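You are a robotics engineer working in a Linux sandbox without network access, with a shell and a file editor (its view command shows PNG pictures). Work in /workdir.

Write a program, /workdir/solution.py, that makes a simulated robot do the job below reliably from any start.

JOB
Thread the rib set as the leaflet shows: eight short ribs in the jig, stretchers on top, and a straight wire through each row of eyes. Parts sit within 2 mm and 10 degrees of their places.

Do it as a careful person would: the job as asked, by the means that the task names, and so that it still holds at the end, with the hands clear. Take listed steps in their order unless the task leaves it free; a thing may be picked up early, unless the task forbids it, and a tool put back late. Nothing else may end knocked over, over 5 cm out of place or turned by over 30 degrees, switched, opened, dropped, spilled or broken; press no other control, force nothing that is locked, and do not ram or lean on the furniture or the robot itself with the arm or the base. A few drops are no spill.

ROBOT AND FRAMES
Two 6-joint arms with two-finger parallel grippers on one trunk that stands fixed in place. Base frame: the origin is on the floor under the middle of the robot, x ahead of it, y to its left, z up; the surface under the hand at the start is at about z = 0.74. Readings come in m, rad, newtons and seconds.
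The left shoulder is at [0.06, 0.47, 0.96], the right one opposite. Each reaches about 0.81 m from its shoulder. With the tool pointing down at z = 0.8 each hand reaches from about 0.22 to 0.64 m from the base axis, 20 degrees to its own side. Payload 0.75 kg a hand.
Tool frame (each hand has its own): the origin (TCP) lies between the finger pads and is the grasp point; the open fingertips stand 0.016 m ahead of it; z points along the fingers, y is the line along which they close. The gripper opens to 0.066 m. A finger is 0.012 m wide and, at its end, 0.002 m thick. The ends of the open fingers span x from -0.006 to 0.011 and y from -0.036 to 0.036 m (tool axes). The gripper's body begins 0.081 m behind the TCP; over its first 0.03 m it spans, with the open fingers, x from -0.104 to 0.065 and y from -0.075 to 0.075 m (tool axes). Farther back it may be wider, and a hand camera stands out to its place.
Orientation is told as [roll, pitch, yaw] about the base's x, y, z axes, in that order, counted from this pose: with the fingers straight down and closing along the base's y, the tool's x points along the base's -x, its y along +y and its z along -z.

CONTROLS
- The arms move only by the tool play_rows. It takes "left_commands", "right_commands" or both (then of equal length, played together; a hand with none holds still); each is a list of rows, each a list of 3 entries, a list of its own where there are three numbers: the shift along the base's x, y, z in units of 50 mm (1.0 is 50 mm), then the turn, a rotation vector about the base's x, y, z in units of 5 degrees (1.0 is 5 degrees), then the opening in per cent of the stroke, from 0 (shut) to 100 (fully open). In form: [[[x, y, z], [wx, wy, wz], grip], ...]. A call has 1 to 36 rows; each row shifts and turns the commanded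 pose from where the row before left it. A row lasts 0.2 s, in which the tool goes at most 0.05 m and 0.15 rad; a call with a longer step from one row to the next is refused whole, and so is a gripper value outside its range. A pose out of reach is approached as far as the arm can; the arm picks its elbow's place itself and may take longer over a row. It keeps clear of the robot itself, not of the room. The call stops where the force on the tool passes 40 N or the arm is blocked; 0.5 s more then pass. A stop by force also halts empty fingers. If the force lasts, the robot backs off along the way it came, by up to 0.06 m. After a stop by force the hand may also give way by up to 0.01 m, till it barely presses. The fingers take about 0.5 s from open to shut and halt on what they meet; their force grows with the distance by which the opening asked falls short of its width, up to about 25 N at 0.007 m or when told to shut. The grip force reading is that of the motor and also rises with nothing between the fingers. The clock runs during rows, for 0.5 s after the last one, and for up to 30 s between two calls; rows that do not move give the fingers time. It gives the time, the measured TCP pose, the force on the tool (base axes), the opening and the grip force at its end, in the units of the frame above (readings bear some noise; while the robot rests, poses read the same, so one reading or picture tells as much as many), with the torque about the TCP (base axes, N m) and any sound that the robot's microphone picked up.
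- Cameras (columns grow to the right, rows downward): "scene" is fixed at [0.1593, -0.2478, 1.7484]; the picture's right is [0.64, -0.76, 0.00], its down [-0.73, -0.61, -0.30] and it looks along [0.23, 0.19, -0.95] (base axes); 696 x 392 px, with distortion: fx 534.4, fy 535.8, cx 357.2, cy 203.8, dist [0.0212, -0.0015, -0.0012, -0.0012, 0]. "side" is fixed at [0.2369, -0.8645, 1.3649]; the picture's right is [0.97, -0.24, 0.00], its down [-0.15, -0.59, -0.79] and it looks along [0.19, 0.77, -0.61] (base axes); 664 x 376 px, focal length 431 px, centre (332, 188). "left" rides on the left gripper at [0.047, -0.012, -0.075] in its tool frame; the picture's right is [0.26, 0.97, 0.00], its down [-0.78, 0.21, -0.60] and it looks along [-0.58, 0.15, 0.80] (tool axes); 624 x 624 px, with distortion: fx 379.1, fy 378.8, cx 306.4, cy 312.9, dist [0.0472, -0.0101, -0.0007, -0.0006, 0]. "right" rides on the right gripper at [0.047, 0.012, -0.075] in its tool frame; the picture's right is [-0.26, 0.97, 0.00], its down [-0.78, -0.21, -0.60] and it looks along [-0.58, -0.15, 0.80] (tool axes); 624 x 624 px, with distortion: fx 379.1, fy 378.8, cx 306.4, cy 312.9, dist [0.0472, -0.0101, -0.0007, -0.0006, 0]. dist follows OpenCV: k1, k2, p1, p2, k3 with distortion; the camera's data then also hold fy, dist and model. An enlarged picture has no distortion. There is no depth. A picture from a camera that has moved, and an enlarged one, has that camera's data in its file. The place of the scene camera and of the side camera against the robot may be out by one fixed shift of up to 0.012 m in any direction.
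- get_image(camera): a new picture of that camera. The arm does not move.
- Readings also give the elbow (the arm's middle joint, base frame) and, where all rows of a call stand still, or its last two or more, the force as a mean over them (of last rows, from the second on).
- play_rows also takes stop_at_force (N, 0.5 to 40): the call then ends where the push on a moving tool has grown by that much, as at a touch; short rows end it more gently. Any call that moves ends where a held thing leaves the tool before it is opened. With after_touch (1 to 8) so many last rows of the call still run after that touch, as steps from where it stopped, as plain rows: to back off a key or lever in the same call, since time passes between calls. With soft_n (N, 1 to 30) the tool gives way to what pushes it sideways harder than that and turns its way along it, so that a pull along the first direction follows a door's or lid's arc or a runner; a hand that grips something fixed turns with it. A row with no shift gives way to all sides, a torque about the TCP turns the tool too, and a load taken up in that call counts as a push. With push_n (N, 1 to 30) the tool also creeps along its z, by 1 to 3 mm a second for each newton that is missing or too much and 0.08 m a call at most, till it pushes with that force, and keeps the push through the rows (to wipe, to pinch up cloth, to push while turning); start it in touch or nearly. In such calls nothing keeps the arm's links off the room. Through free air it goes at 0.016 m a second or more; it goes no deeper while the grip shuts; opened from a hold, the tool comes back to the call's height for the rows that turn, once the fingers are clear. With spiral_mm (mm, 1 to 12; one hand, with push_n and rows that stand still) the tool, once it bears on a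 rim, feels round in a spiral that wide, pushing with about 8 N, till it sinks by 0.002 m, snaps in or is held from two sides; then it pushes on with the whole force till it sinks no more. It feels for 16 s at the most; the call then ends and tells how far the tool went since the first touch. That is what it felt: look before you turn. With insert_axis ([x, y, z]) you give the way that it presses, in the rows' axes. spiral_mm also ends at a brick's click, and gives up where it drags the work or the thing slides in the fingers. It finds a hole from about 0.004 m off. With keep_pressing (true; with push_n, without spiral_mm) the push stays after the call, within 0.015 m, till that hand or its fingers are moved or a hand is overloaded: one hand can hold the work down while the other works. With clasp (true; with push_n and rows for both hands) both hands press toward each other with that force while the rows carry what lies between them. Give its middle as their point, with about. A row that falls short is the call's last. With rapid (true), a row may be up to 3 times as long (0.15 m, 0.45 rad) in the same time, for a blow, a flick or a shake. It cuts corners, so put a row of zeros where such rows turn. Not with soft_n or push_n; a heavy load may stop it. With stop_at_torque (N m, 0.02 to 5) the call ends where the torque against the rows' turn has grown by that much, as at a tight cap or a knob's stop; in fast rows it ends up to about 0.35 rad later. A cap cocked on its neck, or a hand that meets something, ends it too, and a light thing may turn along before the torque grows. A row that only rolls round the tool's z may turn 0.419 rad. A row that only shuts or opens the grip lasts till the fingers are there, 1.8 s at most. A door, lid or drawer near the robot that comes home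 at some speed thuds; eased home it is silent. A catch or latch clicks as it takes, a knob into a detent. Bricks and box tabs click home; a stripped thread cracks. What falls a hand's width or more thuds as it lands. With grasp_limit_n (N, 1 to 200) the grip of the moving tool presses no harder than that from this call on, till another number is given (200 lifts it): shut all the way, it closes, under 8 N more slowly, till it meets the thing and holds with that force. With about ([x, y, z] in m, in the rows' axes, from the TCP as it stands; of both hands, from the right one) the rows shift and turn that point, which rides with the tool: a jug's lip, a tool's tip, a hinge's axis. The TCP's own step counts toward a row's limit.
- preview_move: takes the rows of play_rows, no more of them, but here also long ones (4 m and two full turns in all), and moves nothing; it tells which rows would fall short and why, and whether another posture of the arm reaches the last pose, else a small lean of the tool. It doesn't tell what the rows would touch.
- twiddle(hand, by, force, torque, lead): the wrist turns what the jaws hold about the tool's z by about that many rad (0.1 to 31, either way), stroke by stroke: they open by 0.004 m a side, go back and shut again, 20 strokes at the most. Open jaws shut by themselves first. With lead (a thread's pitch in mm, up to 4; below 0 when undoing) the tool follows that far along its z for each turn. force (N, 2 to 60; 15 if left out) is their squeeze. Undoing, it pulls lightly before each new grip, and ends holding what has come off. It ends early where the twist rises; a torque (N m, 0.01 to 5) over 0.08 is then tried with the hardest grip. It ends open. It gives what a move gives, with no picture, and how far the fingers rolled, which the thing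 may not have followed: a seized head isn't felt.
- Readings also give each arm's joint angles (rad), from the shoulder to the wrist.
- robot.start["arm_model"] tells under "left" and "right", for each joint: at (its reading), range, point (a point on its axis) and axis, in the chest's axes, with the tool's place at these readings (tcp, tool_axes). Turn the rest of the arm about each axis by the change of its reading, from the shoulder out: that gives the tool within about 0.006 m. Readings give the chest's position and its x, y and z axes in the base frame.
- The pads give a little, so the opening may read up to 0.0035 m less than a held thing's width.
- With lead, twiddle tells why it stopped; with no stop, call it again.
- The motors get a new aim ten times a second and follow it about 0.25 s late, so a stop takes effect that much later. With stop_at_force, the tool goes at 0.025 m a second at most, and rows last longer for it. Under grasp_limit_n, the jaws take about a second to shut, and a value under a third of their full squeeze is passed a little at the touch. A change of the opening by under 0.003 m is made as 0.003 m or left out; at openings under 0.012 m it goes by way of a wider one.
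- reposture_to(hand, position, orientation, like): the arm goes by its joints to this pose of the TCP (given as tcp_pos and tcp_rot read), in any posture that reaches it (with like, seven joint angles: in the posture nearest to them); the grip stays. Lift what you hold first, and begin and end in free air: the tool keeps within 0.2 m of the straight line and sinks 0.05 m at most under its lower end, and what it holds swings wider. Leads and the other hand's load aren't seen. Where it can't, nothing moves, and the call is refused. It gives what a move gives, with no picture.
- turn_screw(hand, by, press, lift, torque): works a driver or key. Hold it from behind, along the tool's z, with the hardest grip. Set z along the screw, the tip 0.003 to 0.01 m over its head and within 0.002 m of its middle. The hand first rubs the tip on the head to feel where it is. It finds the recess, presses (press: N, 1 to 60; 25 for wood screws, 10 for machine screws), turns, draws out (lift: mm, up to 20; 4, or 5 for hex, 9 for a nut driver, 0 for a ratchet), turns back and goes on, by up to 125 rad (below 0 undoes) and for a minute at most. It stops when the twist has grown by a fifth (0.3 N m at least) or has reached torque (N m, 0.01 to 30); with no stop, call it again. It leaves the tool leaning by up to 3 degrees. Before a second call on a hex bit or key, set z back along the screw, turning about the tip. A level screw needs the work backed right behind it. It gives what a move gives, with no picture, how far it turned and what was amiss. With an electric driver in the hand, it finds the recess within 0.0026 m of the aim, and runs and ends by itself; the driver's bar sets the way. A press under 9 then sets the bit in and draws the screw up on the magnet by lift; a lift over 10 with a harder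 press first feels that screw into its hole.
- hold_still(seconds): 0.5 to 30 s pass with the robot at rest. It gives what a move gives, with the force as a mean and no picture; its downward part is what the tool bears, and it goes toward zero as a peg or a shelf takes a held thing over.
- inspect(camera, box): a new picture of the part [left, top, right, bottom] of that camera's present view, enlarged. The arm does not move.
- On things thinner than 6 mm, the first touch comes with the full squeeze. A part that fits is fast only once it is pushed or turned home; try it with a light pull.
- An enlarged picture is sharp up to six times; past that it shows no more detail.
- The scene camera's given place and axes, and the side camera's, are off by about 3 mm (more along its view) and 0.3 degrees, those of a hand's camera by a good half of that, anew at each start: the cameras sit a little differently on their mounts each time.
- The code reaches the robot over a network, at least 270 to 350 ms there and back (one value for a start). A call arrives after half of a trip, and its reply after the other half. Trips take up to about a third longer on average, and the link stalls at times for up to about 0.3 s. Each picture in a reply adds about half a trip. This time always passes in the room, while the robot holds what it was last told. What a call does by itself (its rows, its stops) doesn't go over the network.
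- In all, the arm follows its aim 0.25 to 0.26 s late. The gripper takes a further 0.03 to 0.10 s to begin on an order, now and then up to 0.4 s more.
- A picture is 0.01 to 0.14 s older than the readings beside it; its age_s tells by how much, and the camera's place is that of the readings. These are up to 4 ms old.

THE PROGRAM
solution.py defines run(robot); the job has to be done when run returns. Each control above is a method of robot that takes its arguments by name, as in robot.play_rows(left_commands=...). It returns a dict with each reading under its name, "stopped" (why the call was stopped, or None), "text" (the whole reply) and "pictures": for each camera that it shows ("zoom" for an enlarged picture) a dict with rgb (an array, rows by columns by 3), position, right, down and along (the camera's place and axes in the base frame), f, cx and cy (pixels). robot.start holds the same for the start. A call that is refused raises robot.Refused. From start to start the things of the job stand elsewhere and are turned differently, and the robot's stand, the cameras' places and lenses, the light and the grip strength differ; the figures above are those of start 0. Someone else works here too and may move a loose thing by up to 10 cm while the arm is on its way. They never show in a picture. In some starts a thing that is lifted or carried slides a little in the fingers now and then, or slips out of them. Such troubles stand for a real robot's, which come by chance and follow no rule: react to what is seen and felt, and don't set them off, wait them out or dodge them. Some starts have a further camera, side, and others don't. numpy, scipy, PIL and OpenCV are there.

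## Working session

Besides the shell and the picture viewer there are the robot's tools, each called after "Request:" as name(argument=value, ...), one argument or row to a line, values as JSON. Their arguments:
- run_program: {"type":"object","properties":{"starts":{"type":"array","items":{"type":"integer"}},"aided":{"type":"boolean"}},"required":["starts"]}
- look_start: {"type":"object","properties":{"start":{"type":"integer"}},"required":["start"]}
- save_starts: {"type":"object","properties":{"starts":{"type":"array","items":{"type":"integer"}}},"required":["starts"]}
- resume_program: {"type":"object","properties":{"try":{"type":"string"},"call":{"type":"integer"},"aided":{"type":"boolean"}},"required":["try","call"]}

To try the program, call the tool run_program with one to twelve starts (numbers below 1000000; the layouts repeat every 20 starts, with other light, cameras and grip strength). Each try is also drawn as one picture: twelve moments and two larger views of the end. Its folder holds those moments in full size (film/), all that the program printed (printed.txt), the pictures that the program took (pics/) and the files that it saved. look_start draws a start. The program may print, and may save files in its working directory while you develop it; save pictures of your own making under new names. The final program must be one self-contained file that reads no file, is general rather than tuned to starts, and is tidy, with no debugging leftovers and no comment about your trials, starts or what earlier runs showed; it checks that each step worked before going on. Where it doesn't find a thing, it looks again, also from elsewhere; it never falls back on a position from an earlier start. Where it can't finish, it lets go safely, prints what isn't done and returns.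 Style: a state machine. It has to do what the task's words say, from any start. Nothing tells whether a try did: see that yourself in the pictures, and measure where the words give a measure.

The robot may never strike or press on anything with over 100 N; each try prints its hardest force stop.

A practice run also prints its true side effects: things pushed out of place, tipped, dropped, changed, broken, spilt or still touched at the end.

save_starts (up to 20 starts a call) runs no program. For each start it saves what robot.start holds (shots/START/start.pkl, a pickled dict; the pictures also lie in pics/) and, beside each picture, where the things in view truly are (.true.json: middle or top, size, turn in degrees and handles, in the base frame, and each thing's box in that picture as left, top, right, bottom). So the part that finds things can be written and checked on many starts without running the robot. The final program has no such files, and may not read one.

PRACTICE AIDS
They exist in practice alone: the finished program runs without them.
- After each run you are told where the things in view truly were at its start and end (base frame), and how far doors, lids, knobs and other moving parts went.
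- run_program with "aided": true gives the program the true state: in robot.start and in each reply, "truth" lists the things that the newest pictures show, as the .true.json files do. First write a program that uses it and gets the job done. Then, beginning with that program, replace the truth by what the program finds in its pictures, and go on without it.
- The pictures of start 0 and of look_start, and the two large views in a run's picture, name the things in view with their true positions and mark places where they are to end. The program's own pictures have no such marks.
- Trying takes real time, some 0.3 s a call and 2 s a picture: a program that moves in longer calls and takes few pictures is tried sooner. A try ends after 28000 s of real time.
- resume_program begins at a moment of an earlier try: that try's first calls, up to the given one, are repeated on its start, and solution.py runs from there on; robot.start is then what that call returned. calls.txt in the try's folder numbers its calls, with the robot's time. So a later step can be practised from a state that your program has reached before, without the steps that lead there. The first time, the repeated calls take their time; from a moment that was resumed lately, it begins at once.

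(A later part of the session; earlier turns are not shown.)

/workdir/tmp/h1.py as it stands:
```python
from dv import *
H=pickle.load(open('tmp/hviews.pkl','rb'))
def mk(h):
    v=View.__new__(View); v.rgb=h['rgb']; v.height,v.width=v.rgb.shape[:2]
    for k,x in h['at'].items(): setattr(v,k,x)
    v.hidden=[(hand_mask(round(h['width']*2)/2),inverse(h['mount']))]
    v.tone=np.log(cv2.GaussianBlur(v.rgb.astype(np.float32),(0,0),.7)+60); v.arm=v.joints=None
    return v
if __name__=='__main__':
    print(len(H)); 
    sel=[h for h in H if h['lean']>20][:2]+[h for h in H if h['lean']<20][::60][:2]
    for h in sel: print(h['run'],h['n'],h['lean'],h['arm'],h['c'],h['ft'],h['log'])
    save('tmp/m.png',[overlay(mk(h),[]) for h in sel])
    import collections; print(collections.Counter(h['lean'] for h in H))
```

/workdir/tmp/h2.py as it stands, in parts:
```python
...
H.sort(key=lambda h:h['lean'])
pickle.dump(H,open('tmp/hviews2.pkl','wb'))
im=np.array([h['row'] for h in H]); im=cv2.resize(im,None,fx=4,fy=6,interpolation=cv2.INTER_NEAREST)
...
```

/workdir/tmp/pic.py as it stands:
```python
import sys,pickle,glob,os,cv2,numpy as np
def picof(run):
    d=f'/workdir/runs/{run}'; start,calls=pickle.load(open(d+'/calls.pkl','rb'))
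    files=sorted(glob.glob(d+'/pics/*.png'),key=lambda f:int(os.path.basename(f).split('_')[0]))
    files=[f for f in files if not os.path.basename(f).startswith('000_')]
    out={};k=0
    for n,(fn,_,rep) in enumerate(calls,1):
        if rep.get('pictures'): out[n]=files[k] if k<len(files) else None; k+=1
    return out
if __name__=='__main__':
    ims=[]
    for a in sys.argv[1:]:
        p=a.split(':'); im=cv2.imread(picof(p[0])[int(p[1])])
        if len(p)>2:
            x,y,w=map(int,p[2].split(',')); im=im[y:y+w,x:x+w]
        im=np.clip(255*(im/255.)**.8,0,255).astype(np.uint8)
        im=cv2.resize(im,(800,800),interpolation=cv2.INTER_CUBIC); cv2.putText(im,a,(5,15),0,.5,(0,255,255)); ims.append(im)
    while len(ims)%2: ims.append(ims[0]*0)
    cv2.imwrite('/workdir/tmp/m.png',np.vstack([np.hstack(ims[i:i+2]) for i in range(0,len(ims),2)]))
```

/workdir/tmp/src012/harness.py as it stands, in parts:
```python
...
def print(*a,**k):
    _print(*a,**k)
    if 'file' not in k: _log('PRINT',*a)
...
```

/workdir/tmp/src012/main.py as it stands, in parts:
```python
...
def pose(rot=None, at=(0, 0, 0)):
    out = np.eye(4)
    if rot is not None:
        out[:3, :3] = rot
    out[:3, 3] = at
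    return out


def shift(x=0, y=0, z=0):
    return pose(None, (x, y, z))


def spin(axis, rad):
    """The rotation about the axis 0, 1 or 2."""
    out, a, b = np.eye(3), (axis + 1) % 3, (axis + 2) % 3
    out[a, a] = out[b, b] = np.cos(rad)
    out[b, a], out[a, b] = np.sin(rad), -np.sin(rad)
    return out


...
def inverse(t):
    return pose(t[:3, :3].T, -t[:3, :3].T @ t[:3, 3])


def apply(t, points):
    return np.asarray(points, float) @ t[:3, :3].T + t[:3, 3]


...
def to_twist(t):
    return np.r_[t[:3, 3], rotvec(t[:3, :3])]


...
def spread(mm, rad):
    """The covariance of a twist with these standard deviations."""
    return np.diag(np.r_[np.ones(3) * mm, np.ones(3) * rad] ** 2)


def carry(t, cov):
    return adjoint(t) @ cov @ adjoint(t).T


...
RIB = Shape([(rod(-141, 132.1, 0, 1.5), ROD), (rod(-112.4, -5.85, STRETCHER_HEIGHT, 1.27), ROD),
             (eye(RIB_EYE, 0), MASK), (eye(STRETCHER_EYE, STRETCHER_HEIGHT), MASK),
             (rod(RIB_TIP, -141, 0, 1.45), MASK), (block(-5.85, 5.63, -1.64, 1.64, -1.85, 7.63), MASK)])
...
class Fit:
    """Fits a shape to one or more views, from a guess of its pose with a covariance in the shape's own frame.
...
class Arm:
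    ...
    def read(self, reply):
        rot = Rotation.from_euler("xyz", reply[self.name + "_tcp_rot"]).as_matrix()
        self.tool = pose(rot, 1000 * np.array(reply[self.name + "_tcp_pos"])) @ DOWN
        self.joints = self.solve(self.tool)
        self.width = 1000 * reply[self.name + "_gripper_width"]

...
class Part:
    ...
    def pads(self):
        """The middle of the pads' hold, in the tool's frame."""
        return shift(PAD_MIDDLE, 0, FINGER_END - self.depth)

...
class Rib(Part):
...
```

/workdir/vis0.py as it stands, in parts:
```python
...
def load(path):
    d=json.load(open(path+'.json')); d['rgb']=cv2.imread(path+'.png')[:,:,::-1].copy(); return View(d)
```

View /workdir/tmp/m.png

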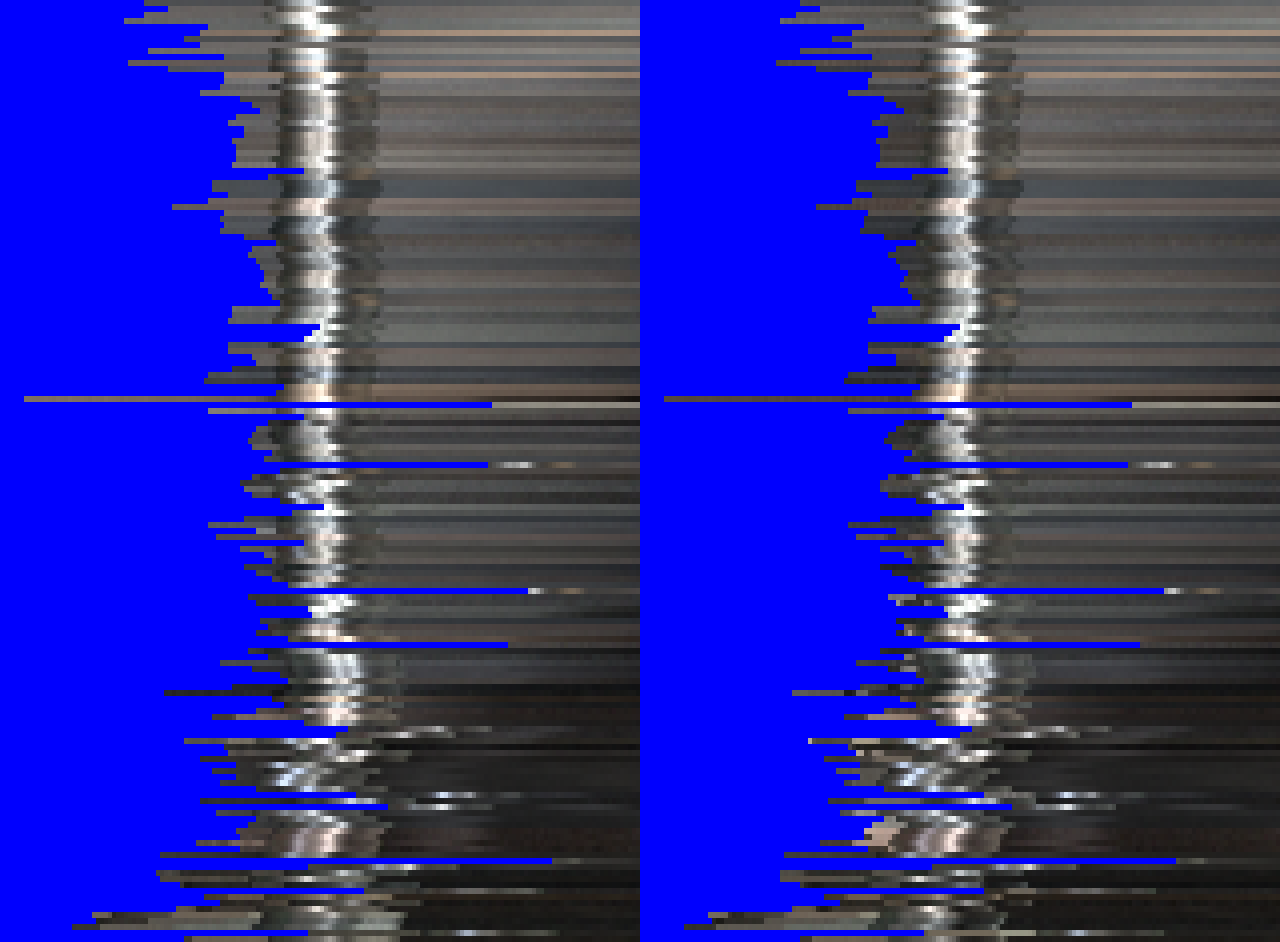

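```bash
cd /workdir; python3 - <<'E'
import glob,re
for d in sorted(glob.glob('runs/012_start*')+glob.glob('runs/011_start*')):
    L=open(d+'/log.txt').read().split('\n')
    for i,l in enumerate(L):
        if 'STATE pass_rib' in l:
            j=i+1; s=d[5:]+' '+l.split()[0]+' '+re.findall(r'\[.*\]',l)[0]
            while j<len(L) and 'STATE' not in L[j]:
                w=L[j].split()
                if len(w)>2 and w[2]=='gap': s+=' gap(%s)%s'%(w[0],w[3])
                if len(w)>2 and w[2]=='sight': s+=' %s:%s'%(w[0],w[4])
                j+=1
            for k in range(j,min(j+80,len(L))):
                if 'SEATED' in L[k] or 'Setback' in L[k]: s+=' | '+' '.join(L[k].split()[2:6]); break
            print(s)
E
```

```text
011_start14 76 [('l', 76, -15), ('r', -65, 25)] 80:ok 83:ok | SEATED 3 True [-0.2
011_start14 109 [('l', 76, -15), ('r', -65, 25)] 112:ok 115:ok | SEATED 4 True [
011_start14 156 [('l', 76, -15), ('r', -65, 25)] 160:ok 163:ok | SEATED 6 True [
011_start15 154 [('l', 76, -15), ('r', -65, 25)] 157:ok 160:ok | SEATED 7 False [
011_start16 177 [('l', 74, 0), ('r', -65, 25)] 181:ok 184:ok | SEATED 7 True [
011_start21 150 [('l', 74, 0), ('r', -65, 25)] 154:ok 157:ok | SEATED 7 True [
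012_start26 72 [('l', 74, 0), ('r', -65, 25)] 75:ok 77:ok gap(77)None 80:ok | SEATED 2 True [-0.
012_start26 105 [('l', 76, -15), ('r', -65, 25)] 109:ok 111:ok gap(111)None 114:ok | SEATED 3 True [
012_start26 139 [('l', 74, 0), ('r', -65, 25)] 142:ok 144:ok gap(144)None 147:ok | SEATED 4 True [
012_start26 177 [('l', 76, -15), ('r', -65, 25)] 180:ok 182:ok gap(182)None 185:ok | SEATED 5 True [
012_start26 211 [('l', 76, -15), ('r', -65, 25)] 215:ok 217:ok gap(217)None 221:ok | SEATED 6 True [-0.
012_start29 194 [('l', 74, 0), ('r', -65, 25)] 198:ok 200:ok gap(200)None 203:ok | SEATED 7 True [
012_start31 122 [('l', 76, -15), ('r', -65, 25)] 125:ok 127:ok gap(127)None 130:ok | SEATED 4 True [
012_start31 159 [('l', 76, -15), ('r', -65, 25)] 163:ok 165:ok gap(165)None 168:ok | SEATED 5 True [
012_start31 196 [('l', 76, -15), ('r', -65, 25)] 199:ok 201:ok gap(201)None 204:ok | SEATED 6 True [
012_start31 229 [('l', 74, 0), ('r', -65, 25)] 233:ok 235:ok gap(235)None 238:ok | SEATED 7 True [
012_start32 76 [('l', 76, -15), ('r', -65, 25)] 80:ok 82:ok gap(82)None 85:ok | SEATED 2 True [
012_start32 112 [('l', 76, -15), ('r', -65, 25)] 115:ok 117:ok gap(117)None 120:ok | SEATED 3 True [
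012_start32 150 [('l', 76, -15), ('r', -65, 25)] 153:ok 155:ok gap(155)None 158:ok | SEATED 4 True [
012_start32 192 [('l', 76, -15), ('r', -65, 25)] 195:ok 197:ok gap(197)None 200:ok | SEATED 5 True [
012_start33 188 [('l', 76, -15), ('r', -65, 25)] 191:ok 193:ok gap(193)None 196:ok | SEATED 7 True [
012_start34 88 [('l', 76, -15), ('r', -65, 25)] 91:ok 93:ok gap(93)None 96:ok | SEATED 3 True [
012_start34 120 [('l', 76, -15), ('r', -65, 25)] 123:ok 125:ok gap(125)None 128:ok | SEATED 4 False [2.43
012_start34 185 [('l', 76, -15), ('r', -65, 25)] 188:ok 190:ok gap(190)8.875 193:ok | SEATED 5 False [-4.61
012_start34 275 [('l', 74, 0), ('r', -65, 25)] 279:ok 281:ok gap(281)None 284:ok | SEATED 6 True [-0.
012_start35 184 [('l', 74, 0), ('r', -65, 25)] 188:ok 190:ok gap(190)None 193:ok | SEATED 7 True [-0.
```

```bash
cd /workdir; python3 tmp/pic.py 012_start34:188 012_start34:190 012_start34:193 012_start34:123; grep -n "" runs/012_start34/log.txt | awk '$2>=120 && $2<=150' | grep -v "rows \|TRUTH" | cut -c1-170 | sed 's/^[0-9]*: *//' | head -70
```

```text
120  342.3   move l at [486. 161. 786.] miss [-0.15 -0.43 -0.54 |2.5 -3.1 -1.8] q [-0.56  0.98  0.92 -0.19  1.45 -0.53]
120  342.3 STATE pass_rib slot 4 [('l', 76, -15), ('r', -65, 25)] real 478
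121  347.4   travel l at [384.  70. 844.] miss [1.13 0.41 1.25 |-2.9 -1.3 1.8] q [-0.82  0.58  1.47 -0.21  0.93 -2.3 ]
122  352.0   travel r at [ 417. -100.  896.] miss [-0.34 0.32 -1.41 |5.6 1.1 3.5] q [ 0.55  0.73  1.17  0.7   1.46 -1.09]
123  352.0   fit 98 n 124 share 0.91 weak 0.48 [0.08 0.57 -0.14 |2.1 0.5 1.4] sd [0.27 0.24 0.40 |2.6 1.5 1.4]
123  352.0   sight jig ok
124  355.2   travel r at [ 389. -101.  892.] miss [0.38 -0.28 0.53 |-3.5 4.8 -4.6] q [ 0.69  0.41  1.64  0.51  0.88 -1.18]
125  355.2   fit 98 n 239 share 0.83 weak 0.74 [-0.18 -0.22 0.22 |-2.1 0.7 3.5] sd [0.12 0.08 0.14 |1.5 0.9 0.8]
125  355.2   sight jig ok
125  355.2   fit RIB n 184 share 0.67 weak 0.49 [0.00 1.25 0.99 |-19.5 2.6 5.4] sd [2.00 0.07 0.22 |8.5 2.5 0.7]
125  355.2   part rib [-27.52  -8.41  95.1  -28.25 241.59  94.74] roll -1.0
125  355.2   gap None
125  355.2   ALONG False [-27.86 106.59  94.94]
127  360.4   move r at [390. -81. 849.] miss [-0.49 -0.91 0.21 |1.1 0.8 -2.0] q [ 0.73  0.52  1.63  0.52  0.77 -1.19]
128  360.4   fit 98 n 201 share 0.87 weak 0.77 [-0.23 0.14 0.22 |-1.8 -0.1 0.9] sd [0.14 0.10 0.18 |1.5 0.9 0.9]
128  360.4   sight jig ok
128  360.4   fit RIB n 106 share 0.76 weak 0.55 [0.00 0.14 -0.41 |-32.3 -1.4 -1.5] sd [1.00 0.09 0.47 |7.2 2.9 0.8]
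128  360.4   part rib [-27.82  -8.41  94.52 -28.2  241.59  94.53] roll -2.8
129  362.6   move r at [388. -82. 848.] miss [0.26 -0.14 -0.62 |-2.1 -0.4 1.5] q [ 0.74  0.5   1.66  0.51  0.73 -1.19]
132  367.0   move l at [384.  80. 885.] miss [-0.15 -0.58 -0.66 |1.5 -2.0 1.9] q [-0.81  0.5   1.46 -0.2   1.02 -2.32]
132  367.0 STATE lay_rib slot 4 [('r', -65, 25)] real 521
132  367.0   doubt r jig 0.6
133  371.5   travel l at [290. 470. 960.] miss [0.20 0.20 0.10 |7.0 -3.0 -4.0] q [ 0.01 -0.37  2.29 -0.01  1.22  0.01]
134  377.0   travel r at [ 352. -146.  796.] miss [0.42 -1.61 1.16 |4.8 -2.3 -0.8] q [ 1.    0.48  1.9  -0.59  0.67  1.46]
135  377.0   fit RIB n 57 share 0.75 weak 0.28 [-0.61 -0.27 -0.36 |-66.7 32.7 0.7] sd [1.13 0.14 1.72 |12.5 15.8 1.2]
135  377.0   load in jig [-115.71  -12.62   50.16  134.28  -12.96   48.77] roll -0.3
135  377.0   fit 98 n 128 share 0.76 weak 0.73 [0.06 -0.55 0.14 |0.8 -0.4 -0.3] sd [0.09 0.17 0.18 |1.6 1.3 1.1]
135  377.0   sight jig ok
136  379.7   move r at [ 353. -145.  782.] miss [-0.44 0.81 -0.35 |-3.1 -1.9 0.4] q [ 1.    0.52  1.9  -0.64  0.64  1.52]
137  382.2   move r at [ 354. -145.  770.] miss [-1.24 1.29 -1.43 |-4.9 -4.6 -5.0] q [ 1.    0.55  1.9  -0.67  0.61  1.55]
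138  382.2   fit RIB n 56 share 0.47 weak 0.11 [-0.20 -0.22 0.11 |-93.3 10.1 0.8] sd [1.16 0.14 2.23 |15.2 22.8 1.2]
138  382.2   load in jig [-114.72   -9.98   23.42  135.28   -8.41   24.53] roll 0.1
138  382.2   fit 98 n 325 share 0.83 weak 0.65 [0.01 0.42 0.02 |0.9 -0.9 1.0] sd [0.04 0.11 0.13 |1.2 1.2 0.7]
138  382.2   sight jig ok
140  386.0   move r at [ 353. -146.  783.] miss [-0.02 0.18 -0.33 |1.2 -1.1 -1.8] q [ 1.    0.52  1.9  -0.64  0.64  1.52]
140  386.0 STATE check_rib slot 4 [('r', -65, 25)] real 554
141  393.2   travel r at [ 390. -244.  899.] miss [-0.47 -0.73 0.09 |0.4 -1.5 2.3] q [ 0.49  0.11  2.04  0.34  0.74 -2.36]
142  393.2   fit 98 n 397 share 0.72 weak 0.53 [0.23 -0.31 -0.11 |-0.1 -0.8 0.0] sd [0.07 0.08 0.07 |1.1 0.9 0.7]
142  393.2   sight jig ok
143  400.3   travel r at [ 290. -469.  960.] miss [0.20 0.60 0.50 |-2.0 0.0 -7.0] q [ 0.   -0.37  2.29  0.    1.22 -0.01]
144  406.6   travel l at [390.  13. 898.] miss [-1.21 -0.14 1.65 |4.0 -0.3 0.0] q [-0.93  0.58  1.29 -0.04  0.95  1.68]
145  406.6   fit 98 n 399 share 0.69 weak 0.58 [-0.62 -0.48 -0.33 |0.4 1.6 -0.8] sd [0.07 0.08 0.07 |1.0 0.8 0.7]
145  406.6   sight jig ok
145  406.6   fit RIB n 203 share 0.81 weak 0.59 [0.00 1.94 3.83 |3.3 -30.4 14.8] sd [1.00 0.08 0.07 |28.4 1.0 1.0]
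145  406.6   part rib [-114.93  -10.76   21.78  134.92   -7.07   29.38] roll 0.2
145  406.6   bands [0.67 6.51 0.72 3.44]
145  406.6   gap 2.375
145  406.6   gap 2.375
145  406.6   ALONG True [ 2.37 -9.03 25.35]
145  406.6   SEATED 4 False [2.43 0.49 0.86 2.31 3.75 7.55]
145  406.6 PRINT Setback: the rib is not seated.
145  406.6 STATE recover slot 4 [('r', -65, 25)] real 581
145  406.6 STATE survey slot 4 [('r', -65, 25)] real 581
146  408.9   travel l at [392.  13. 900.] miss [0.24 0.72 0.29 |-1.2 2.8 4.0] q [-0.93  0.58  1.29 -0.04  0.95  1.68]
147  408.9   fit 98 n 392 share 0.69 weak 0.57 [0.04 -0.18 -0.02 |0.4 -0.8 -1.2] sd [0.07 0.08 0.07 |1.0 0.8 0.7]
147  408.9   sight jig ok
148  415.9   travel l at [290. 470. 960.] miss [0.20 -0.20 0.00 |4.0 -2.0 3.0] q [ 0.   -0.37  2.29 -0.    1.22  0.01]
149  422.3   travel r at [ 391. -244.  900.] miss [0.67 -1.82 -0.43 |2.1 -3.3 0.5] q [ 0.48  0.12  2.03  0.35  0.75 -2.36]
150  422.3   fit 98 n 393 share 0.71 weak 0.54 [-1.14 -0.81 -0.60 |-1.8 4.0 -0.6] sd [0.07 0.08 0.07 |1.0 0.8 0.7]
150  422.3   sight jig ok
150  422.3   fit RIB n 202 share 0.90 weak 0.75 [-0.00 -0.38 0.05 |-212.6 -2.1 -0.8] sd [1.00 0.05 0.07 |21.1 1.0 0.9]
150  422.3   part rib [-115.     76.68   21.24  135.     76.55   21.79] roll -12.1
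150  422.3   bands [0.47 4.13 0.47 2.49]
150  422.3   gap -0.125
150  422.3   gap None
150  422.3   ALONG True [-0.   76.62 21.5 ]
150  422.3   fit RIB n 229 share 0.88 weak 0.76 [-0.00 0.27 -0.04 |-168.7 -2.8 -0.8] sd [1.00 0.06 0.06 |24.5 0.9 0.9]
150  422.3   part rib [-115.     55.34   21.09  135.     55.2    21.8 ] roll -9.6
150  422.3   bands [0.63 5.83 0.69 3.3 ]
150  422.3   gap 0.125
```

View /workdir/tmp/m.png

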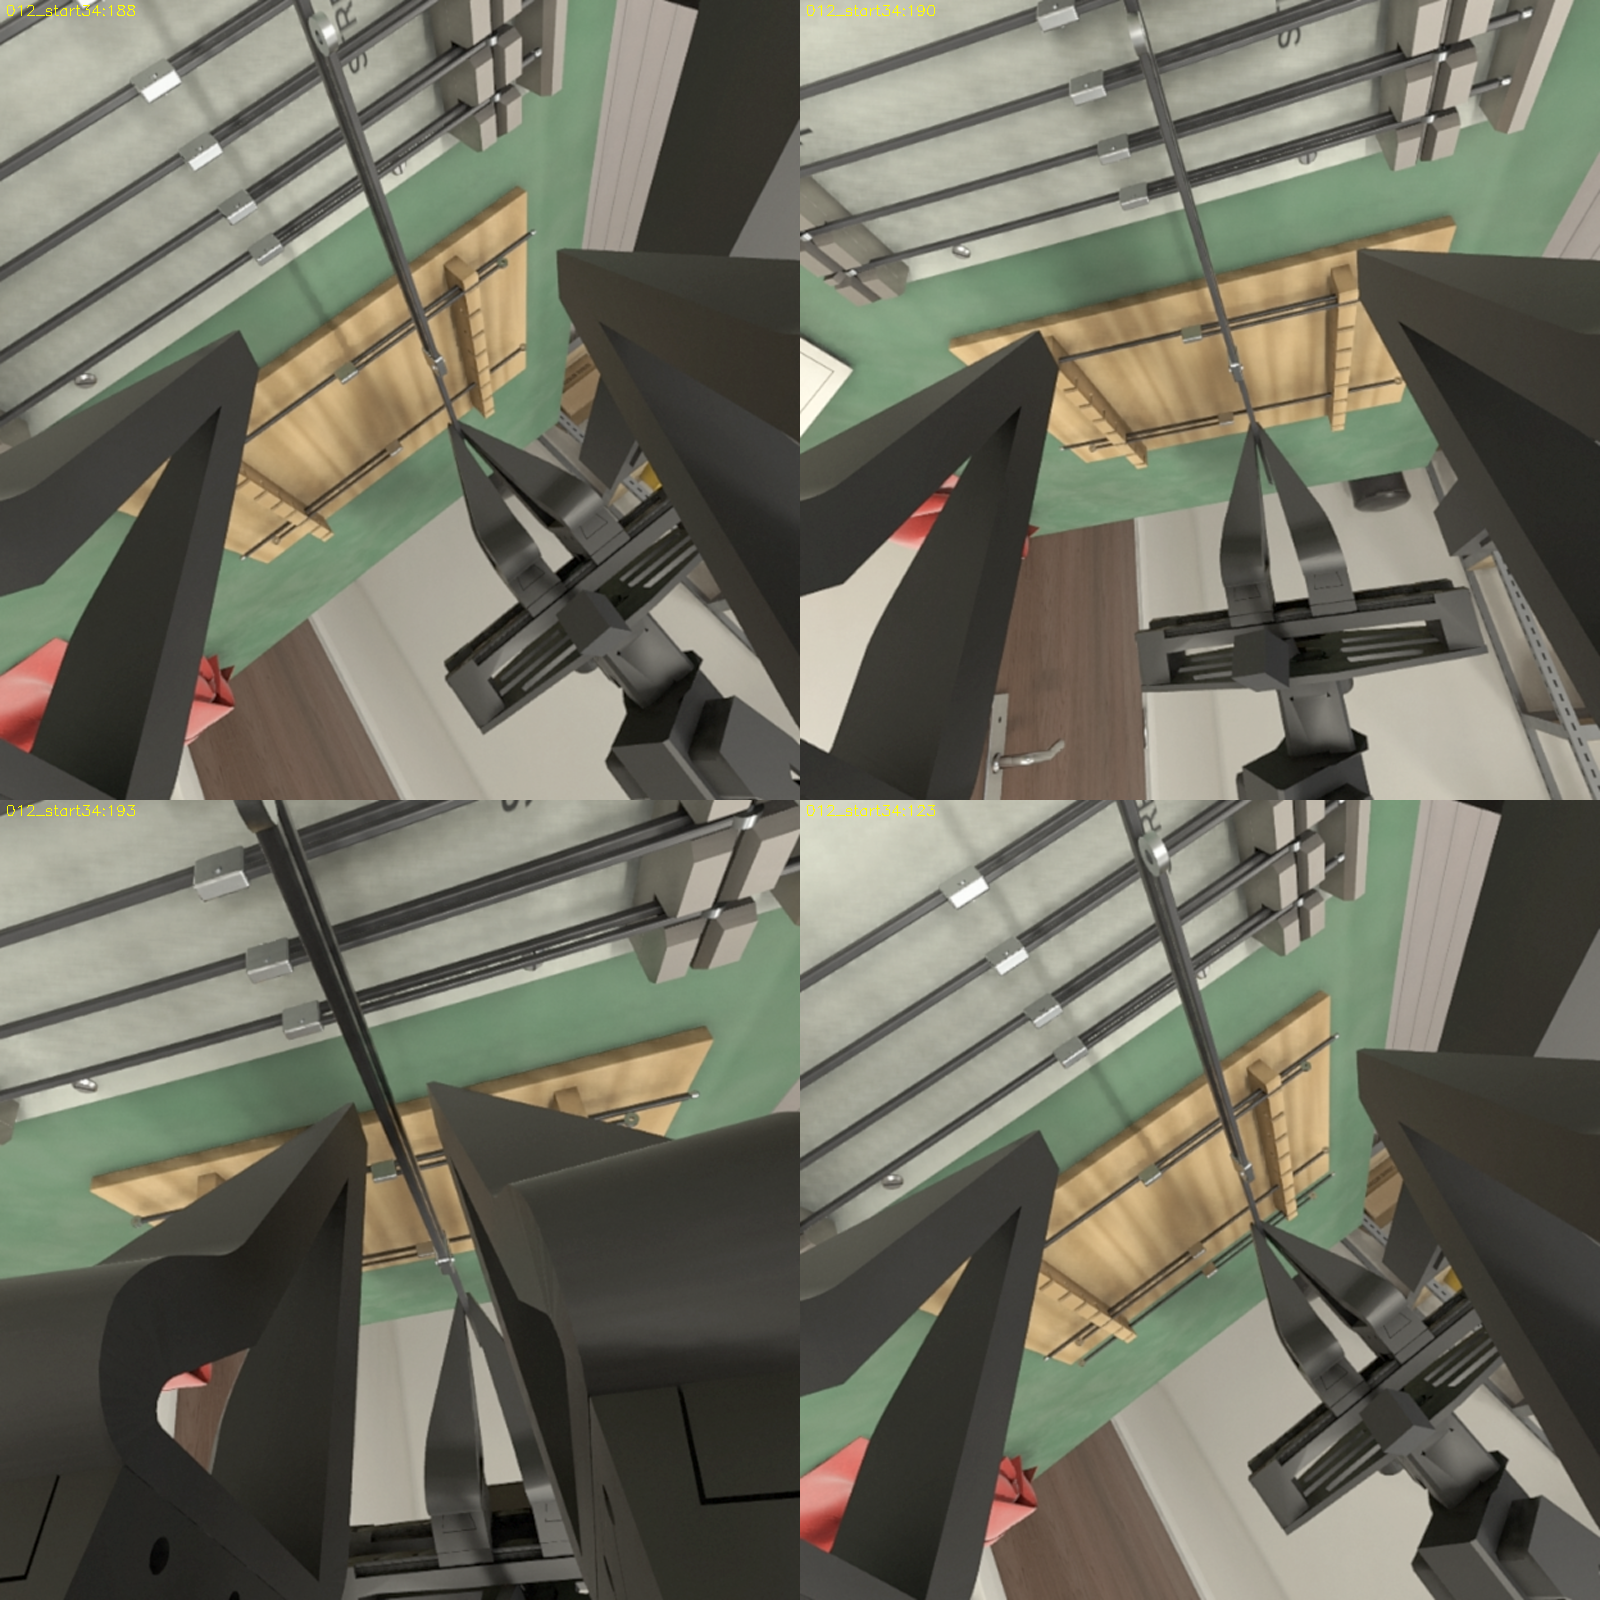

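```bash
cd /workdir; cat > tmp/h3.py <<'E'
from dv import *
import re
H=pickle.load(open('tmp/hviews2.pkl','rb'))
R=[]
for h in H:
    L=open(f"runs/{h['run']}/log.txt").read().split('\n'); i=L.index(h['log'])
    ld=[l for l in L[i:i+3] if 'load in jig' in l]
    if not ld: continue
    p=np.array(re.findall(r'-?\d+\.?\d*',ld[0].split('jig')[1])[:6],float).reshape(2,3)
    prev=[l for l in L[:i] if ' STATE ' in l][-2].split()[3]
    mid=p[0]+(p[1]-p[0])*(115-3.3)/250
    # true pitch from foot/top: level rib has 12.0 span
    seat=[l for l in L[i:i+90] if 'SEATED' in l]
    R.append((h['run'],h['n'],prev,h['arm'],h['lean'],h['c'][0]-mid[0],h['c'][1]-mid[1],h['ft'][1]-h['ft'][0],p[1,2]-p[0,2],seat[0].split()[4] if seat else '?'))
for pv in set(r[2] for r in R):
    x=np.array([r[5:9] for r in R if r[2]==pv],float); print(pv,len(x),'mean',x.mean(0),'sd',x.std(0),'max',np.abs(x).max(0))
for r in sorted(R):
    if r[2]=='pass_rib' or r[9]!='True' or abs(r[5])>2 or abs(r[6])>1.6: print(*r[:5],np.array(r[5:9]),r[9])
E
python3 - < tmp/h3.py
```

```text
pass_rib 22 mean [ 0.1   0.31 15.05 -2.58] sd [1.92 0.88 5.39 3.44] max [ 7.17  2.94 35.   15.54]
take_rib 133 mean [-0.42  0.33 14.32  0.81] sd [2.06 0.76 3.76 4.14] max [16.7   4.34 35.   17.92]
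recover 2 mean [ 1.28  0.73 27.5   1.81] sd [0.38 0.88 5.5  6.09] max [ 1.66  1.61 33.    7.9 ]
011_start13 151 take_rib l 35 [-3.52 -0.16 13.    1.56] False
011_start14 35 take_rib l 20 [-3.13  0.56 27.    0.02] True
011_start14 90 pass_rib r 25 [-0.57  2.94 21.   -2.07] True
011_start14 170 pass_rib r 25 [-0.21 -0.25 12.   -0.62] True
011_start15 167 pass_rib r 25 [-0.44  0.72 13.   -1.89] False
011_start15 285 take_rib r 5 [-16.7    0.58  35.     1.78] False
011_start16 109 take_rib l 15 [-13.57   0.08  12.     0.58] False
011_start16 152 take_rib l 35 [-2.65 -0.03 13.    1.82] True
011_start16 191 pass_rib r 25 [-1.56 -1.11 12.   -1.87] True
011_start21 164 pass_rib r 25 [-0.55 -0.07 13.   -1.1 ] True
011_start22 60 take_rib l -15 [-1.9   0.84 16.   -0.7 ] False
012_start25 131 take_rib l 5 [ 0.62  1.96 14.   11.2 ] False
012_start25 164 take_rib l 5 [ 0.07  2.11 12.   12.5 ] True
012_start25 186 take_rib l 10 [-2.51  1.9  16.    8.98] False
012_start25 225 take_rib r 5 [ -0.39   1.89  15.   -17.92] True
012_start26 87 pass_rib r 25 [ 1.51  0.09 14.   -7.19] True
012_start26 121 pass_rib r 25 [ 1.39 -0.84 26.   -5.47] True
012_start26 154 pass_rib r 25 [ 0.34  0.65 13.   -3.93] True
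012_start26 192 pass_rib r 25 [ 1.39 -0.01 12.   -3.1 ] True
012_start26 228 pass_rib r 25 [ 1.18 -0.77 13.   -0.37] True
012_start27 167 take_rib l 10 [-0.1   4.34 16.   15.29] True
012_start27 173 recover l 10 [ 0.9   1.61 33.    7.9 ] True
012_start28 156 take_rib l 10 [ 0.48  1.64 19.    7.96] True
012_start29 210 pass_rib r 25 [ 2.24  0.32 13.    0.13] True
012_start31 24 take_rib l 5 [-0.15  1.72 12.    1.91] True
012_start31 140 pass_rib r 25 [ 0.33 -0.34 13.   -0.64] True
012_start31 175 pass_rib r 25 [ 1.55  1.6  13.   -2.07] True
012_start31 211 pass_rib r 25 [-0.3   1.1  13.   -0.33] True
012_start31 245 pass_rib r 25 [ 0.37  0.04 12.   -0.76] True
012_start32 22 take_rib l 15 [ 0.88  2.57 13.   11.78] True
012_start32 55 take_rib l 15 [-0.31  1.8  12.   12.27] True
012_start32 92 pass_rib r 25 [ 1.35 -0.46 14.   -0.51] True
012_start32 127 pass_rib r 25 [-0.39  0.87 13.    0.38] True
012_start32 167 pass_rib r 25 [ 1.02 -0.25 15.   -0.27] True
012_start32 207 pass_rib r 25 [ 0.02  0.55 15.   -0.81] True
012_start33 139 take_rib l 10 [-2.41  0.85 17.   -1.51] True
012_start33 164 take_rib l 20 [ 2.21  0.83 12.    3.1 ] True
012_start34 103 pass_rib r 25 [  2.33   0.98  35.   -15.54] True
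012_start34 200 pass_rib r 25 [-7.17  0.44 13.   -3.75] False
012_start34 291 pass_rib r 25 [-1.57  0.71 13.   -5.07] True
```

```bash
cd /workdir; cat > tmp/h4.py <<'E'
from dv import *
exec(open('tmp/h1.py').read().split('if __name__')[0])
H=pickle.load(open('tmp/hviews2.pkl','rb'))
import collections,re
D=collections.defaultdict(list)
for h in H:
    v=mk(h); cam=inverse(h['mount']); rib=Rib(None,None); it=h['it']; pads=inverse(it)@rib.pads()
    inj=inverse(h['fr'])@cam@it
    droop=max(h['ft'][1]-h['ft'][0]-12,0)/250
    g=it@shift(*pads[:3,3])@pose(spin(1,droop+inj[2,0]))@shift(*-pads[:3,3])
    doubt=carry(shift(*pads[:3,3]),spread((0.01,0.5,1.0),(0.04,0.004,0.02)))
    f=Fit(RIB,[(v,cam)],g,doubt)
    x=to_twist(inverse(g@shift(*pads[:3,3]))@f.pose@shift(*pads[:3,3]))
    P=inverse(h['fr'])@cam@f.pose
    D[h['run'],h['arm']].append((h['n'],'%d:%.0f/%.1f(d%.0f,%.1f)'%(h['lean'],x[5]*1e3,x[1],droop*1e3,h['c'][1]-apply(P,(-3.3,0,0))[1])))
for k in sorted(D): print(k[0][-2:],k[1],*[s for _,s in sorted(D[k])])
E
python3 - < tmp/h4.py
```

```text
13 l 5:-1/0.4(d4,-0.7) -10:1/0.2(d4,-0.3) 0:0/0.4(d0,-0.1) 0:1/0.4(d32,-0.7) 0:2/0.4(d4,-0.4) 10:1/0.5(d12,-0.4) 20:7/0.5(d8,-0.1) 35:8/0.8(d4,-0.6)
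13 r 5:-0/0.1(d4,-0.1)
14 l 5:3/0.4(d4,-0.3) 20:10/0.6(d60,-0.4) 30:9/1.0(d8,-1.4)
14 r 25:16/-0.1(d36,26.0) 25:15/0.2(d0,39.0) 35:18/-0.4(d8,18.6)
15 l -15:1/0.2(d4,0.5) -10:1/0.2(d12,0.2) 5:-0/0.4(d4,-0.4) 5:1/0.5(d8,-0.7) 15:19/0.6(d8,-0.4) 20:7/0.5(d0,0.3) 35:1/1.1(d4,-1.3) 5:-1/0.2(d0,0.1)
15 r 25:7/-1.3(d4,1.2) 5:-23/-0.2(d92,1.8) 5:1/0.0(d12,0.2)
16 l -5:-0/0.2(d8,0.4) 0:1/0.2(d0,-0.1) 0:1/0.3(d0,0.2) -5:2/0.2(d4,-0.4) 5:1/0.2(d4,0.0) 15:1/0.3(d0,-0.3) 35:10/0.9(d4,-0.4)
16 r 5:-0/-0.2(d4,0.4) 25:7/-0.8(d0,0.1)
18 l 0:-0/0.3(d0,0.4) -5:1/0.4(d0,0.2) -5:-2/0.3(d4,0.4) -10:2/0.2(d60,0.3) -10:0/0.3(d8,0.4) -5:-3/0.3(d0,0.3) 5:2/0.3(d4,0.1) 5:1/0.4(d40,0.1)
19 l -20:-1/0.2(d4,0.2) -15:-1/0.2(d4,0.4) 0:-2/0.3(d4,-0.4) 0:-3/0.3(d4,0.4) 0:-1/0.3(d8,-0.1) 5:-4/0.3(d4,-0.2) 10:1/0.4(d8,-0.5) 15:-3/0.3(d0,-0.4)
21 l -5:-1/0.4(d4,-0.4) -5:1/0.4(d56,-0.3) -5:-0/0.5(d8,0.1) 0:-3/0.3(d4,0.3) 0:0/0.3(d4,0.1) 10:-1/0.5(d8,-0.0) 35:2/1.3(d12,-0.9)
21 r 25:11/-0.7(d4,22.9)
22 l -20:-1/0.1(d4,-0.1) -20:-3/0.2(d16,-0.1) -15:-0/0.1(d16,0.4)
23 l 0:-0/0.1(d4,-0.2) -10:4/0.1(d4,0.1) -15:1/0.1(d4,0.5) -5:2/0.3(d8,-0.3) -5:3/0.3(d0,-0.4) -5:-1/0.0(d4,0.1) 5:2/0.3(d0,-0.5) 5:-1/0.1(d4,-0.3)
24 l 0:1/0.3(d0,0.0) -15:1/0.2(d4,-0.5) 5:0/0.3(d0,0.0) 10:-2/0.3(d4,-0.5) 20:17/0.6(d4,-0.2)
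25 l -10:1/0.2(d0,-13.9) -5:-1/0.4(d4,-18.8) -5:-2/0.4(d8,-21.8) 0:-0/0.7(d4,-0.2) 0:-1/0.5(d8,-0.3) 5:17/0.5(d8,-0.1) 5:20/0.5(d0,0.1) 10:18/0.6(d16,-2.4)
25 r 5:19/-0.6(d12,0.8)
26 l 25:7/0.6(d0,-0.9) 35:5/2.0(d12,-2.1)
26 r 25:10/-0.7(d8,0.2) 25:-0/-0.1(d56,-0.7) 25:10/-0.4(d4,-0.0) 25:9/-0.5(d0,-0.1) 25:-0/0.1(d4,-0.4)
27 l 5:20/0.4(d0,0.4) -20:-1/0.2(d8,0.2) 0:-0/0.5(d12,-0.5) 0:1/0.5(d16,-0.7) 0:1/0.5(d4,-0.4) 5:1/0.5(d4,-0.2) 10:20/0.5(d16,-0.3) 10:25/0.6(d84,-0.8) 15:16/0.5(d8,-0.5)
27 r 5:-1/-0.1(d4,0.2) 5:1/-0.2(d4,-0.4)
28 l 5:1/0.3(d0,-0.4) -20:1/0.1(d8,0.2) 0:4/0.4(d24,-0.7) 0:-1/0.4(d16,-0.3) 0:-1/0.5(d12,-0.9) 5:15/0.5(d68,-0.5) 10:22/0.5(d28,-0.6) 10:-2/0.2(d8,0.1)
29 l -5:1/0.4(d4,-0.2) -5:-1/0.4(d8,-0.4) 0:-1/0.4(d8,-0.5) -5:-1/0.3(d4,-0.5) 5:1/0.5(d12,-0.1) 10:-2/0.3(d4,-0.3)
29 r 25:11/0.1(d4,1.0)
31 l 5:1/0.5(d0,-0.6) 15:7/0.5(d0,-0.5) 25:12/0.9(d12,-1.0) 35:4/1.8(d12,-2.1) 35:3/2.0(d40,-2.1)
31 r 25:15/-0.3(d4,12.0) 25:9/-0.2(d4,0.6) 25:5/-0.3(d4,1.2) 25:3/0.0(d0,0.3) 5:-1/-0.0(d4,-0.2)
32 l 15:17/0.5(d4,0.1) 15:18/0.6(d0,-0.0)
32 r 25:2/-0.0(d8,0.1) 25:10/-0.3(d4,0.0) 25:6/-0.7(d12,-0.0) 25:10/-0.4(d12,0.3) 20:2/-0.2(d8,-0.3)
33 l -5:-1/0.5(d12,-0.5) 5:0/0.6(d4,-0.6) -5:1/0.5(d8,-0.5) -15:2/0.1(d4,0.2) 0:1/0.7(d8,-0.7) 10:-1/0.5(d20,0.1) 20:10/0.8(d0,-0.8)
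34 l 5:-0/0.5(d0,-0.0) 20:7/0.5(d4,-0.4) 30:4/1.3(d88,-1.8)
34 r 25:6/-0.7(d92,23.5) 5:2/-0.2(d0,0.5) 25:9/-0.4(d4,5.4) 5:-0/-0.3(d4,-0.2) 25:18/-0.2(d4,38.3) 35:12/-0.7(d4,18.3)
35 l 0:-1/0.6(d0,-0.3) -5:-2/0.4(d0,-0.5) 0:-0/0.6(d8,-0.6) 5:-0/0.3(d8,-0.1) 10:23/0.6(d12,-0.7) 15:15/0.7(d4,-0.4) 35:1/1.6(d12,-1.5)
```

```bash
cd /workdir; cat > tmp/h5.py <<'E'
from dv import *
exec(open('tmp/h1.py').read().split('if __name__')[0])
H=pickle.load(open('tmp/hviews2.pkl','rb'))
H=[h for h in H if abs(h['c'][1]-apply(inverse(h['fr'])@h['P'],(-3.3,0,0))[1])<4.5 and abs(h['off'])<4]
print(len(H))
V=[mk(h) for h in H]
for name,(lat,sink,pit,yaw,y0) in dict(old=(.15,2,.04,.001,0),a=(.15,2,.025,.01,0),b=(.3,2,.025,.01,0),c=(.15,2,.025,.01,.005),d=(.15,2,.015,.012,0.004),e=(.15,2,.035,.008,0.004)).items():
    R=[]
    for h,v in zip(H,V):
        cam=inverse(h['mount']); rib=Rib(None,None); it=h['it']; foot=shift((inverse(it)@rib.pads())[0,3])
        f=Fit(RIB,[(v,cam)],it@foot@pose(spin(2,y0))@inverse(foot),carry(foot,spread((0.01,lat,sink),(0.04,pit,yaw))))
        x=to_twist(inverse(it@foot)@f.pose@foot); P=inverse(h['fr'])@cam@f.pose
        c=apply(P,(-3.3,0,2.7)); droop=max(h['ft'][1]-h['ft'][0]-12,0)/250
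        R.append((h['lean'],h['arm']=='l',h['c'][1]-c[1],h['c'][2]-c[2],x[2],x[4]*1e3,x[5]*1e3,f.share,droop*1e3))
    R=np.array(R); print(name,'lat rms %.2f max %.2f'%(np.sqrt((R[:,2]**2).mean()),np.abs(R[:,2]).max()),'share min',np.sort(R[:,7])[:4])
    for nm,m in (('l<=15',(R[:,1]==1)&(R[:,0]<=15)),('l>15',(R[:,1]==1)&(R[:,0]>15)),('r<=15',(R[:,1]==0)&(R[:,0]<=15)),('r>15',(R[:,1]==0)&(R[:,0]>15))):
        print('   ',nm,m.sum(),'lat,z,sink,pitch,yaw',R[m,2:7].mean(0),'sd',R[m,2:7].std(0))
E
python3 - < tmp/h5.py
```

```text
139
old lat rms 0.59 max 1.95 share min [0.63 0.64 0.66 0.68]
    l<=15 97 lat,z,sink,pitch,yaw [ 0.3  -0.5   1.64 -0.14 -0.04] sd [ 0.5   2.2   0.76 29.93  0.16]
    l>15 18 lat,z,sink,pitch,yaw [ 0.48 -1.8   2.74 -8.21  0.05] sd [ 0.46  1.32  0.87 34.35  0.27]
    r<=15 9 lat,z,sink,pitch,yaw [ 0.08  0.63  0.76 20.29  0.21] sd [ 0.63  2.11  1.26 31.51  0.39]
    r>15 15 lat,z,sink,pitch,yaw [ 0.1   1.39  1.37 20.56  0.29] sd [ 0.52  1.27  1.7  21.08  0.23]
a lat rms 0.49 max 1.43 share min [0.68 0.68 0.69 0.7 ]
    l<=15 97 lat,z,sink,pitch,yaw [ 0.29 -0.5   1.58 -0.65  0.24] sd [0.32 1.07 0.81 4.47 5.62]
    l>15 18 lat,z,sink,pitch,yaw [  0.5   -2.1    2.75 -13.6   -1.36] sd [ 0.41  1.85  0.77 22.47  9.85]
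    r<=15 9 lat,z,sink,pitch,yaw [-0.17 -0.36  0.51  1.19  3.53] sd [0.31 0.98 0.96 2.25 5.71]
    r>15 15 lat,z,sink,pitch,yaw [-0.37  0.14  0.97 -6.83  7.72] sd [0.53 1.01 1.65 2.7  3.69]
b lat rms 0.38 max 1.35 share min [0.68 0.69 0.7  0.7 ]
    l<=15 97 lat,z,sink,pitch,yaw [0.09 0.39 0.75 0.22 0.89] sd [0.33 1.07 0.62 4.59 5.63]
    l>15 18 lat,z,sink,pitch,yaw [  0.11  -1.11   1.47 -18.58  -1.92] sd [ 0.36  1.34  0.74 19.88  9.2 ]
    r<=15 9 lat,z,sink,pitch,yaw [-0.05  0.15  0.01  1.47  3.17] sd [0.35 1.35 0.56 2.68 5.49]
    r>15 15 lat,z,sink,pitch,yaw [-0.17  0.87  0.3  -5.89  7.32] sd [0.54 1.19 1.29 3.1  3.57]
c lat rms 0.45 max 1.48 share min [0.68 0.69 0.69 0.69]
    l<=15 97 lat,z,sink,pitch,yaw [ 0.24 -0.36  1.64  2.43  0.96] sd [0.31 1.06 0.8  4.26 5.71]
    l>15 18 lat,z,sink,pitch,yaw [ 0.38 -1.59  2.78 -4.48  1.17] sd [ 0.4   1.55  0.75 22.52  7.98]
    r<=15 9 lat,z,sink,pitch,yaw [-0.21 -0.5   0.46 -1.63  4.17] sd [0.31 0.98 0.95 2.44 5.69]
    r>15 15 lat,z,sink,pitch,yaw [ -0.43  -0.03   0.94 -10.26   8.63] sd [0.52 0.99 1.66 2.72 3.67]
d lat rms 0.46 max 1.47 share min [0.65 0.67 0.68 0.68]
    l<=15 97 lat,z,sink,pitch,yaw [ 0.26 -0.46  1.62  0.54  0.61] sd [0.31 1.03 0.82 1.49 6.07]
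    l>15 18 lat,z,sink,pitch,yaw [ 0.39 -1.56  2.81 -3.49  0.9 ] sd [ 0.39  1.39  0.77 11.31  8.57]
    r<=15 9 lat,z,sink,pitch,yaw [-0.2  -0.43  0.46 -0.51  3.99] sd [0.3  0.97 0.94 0.55 6.1 ]
    r>15 15 lat,z,sink,pitch,yaw [-0.37  0.29  0.95 -4.61  7.57] sd [0.53 1.06 1.64 1.2  3.9 ]
e lat rms 0.46 max 1.44 share min [0.67 0.7  0.7  0.7 ]
    l<=15 97 lat,z,sink,pitch,yaw [ 0.22 -0.23  1.65  4.37  1.18] sd [0.33 1.21 0.79 9.28 4.86]
    l>15 18 lat,z,sink,pitch,yaw [  0.49  -2.19   2.78 -14.77  -1.21] sd [ 0.4   1.91  0.81 28.02  9.16]
    r<=15 9 lat,z,sink,pitch,yaw [-0.21 -0.54  0.47 -2.03  4.14] sd [0.34 1.06 0.97 6.14 5.07]
    r>15 15 lat,z,sink,pitch,yaw [ -0.39  -0.15   0.99 -11.42   8.06] sd [0.49 0.95 1.71 4.95 3.9 ]
```

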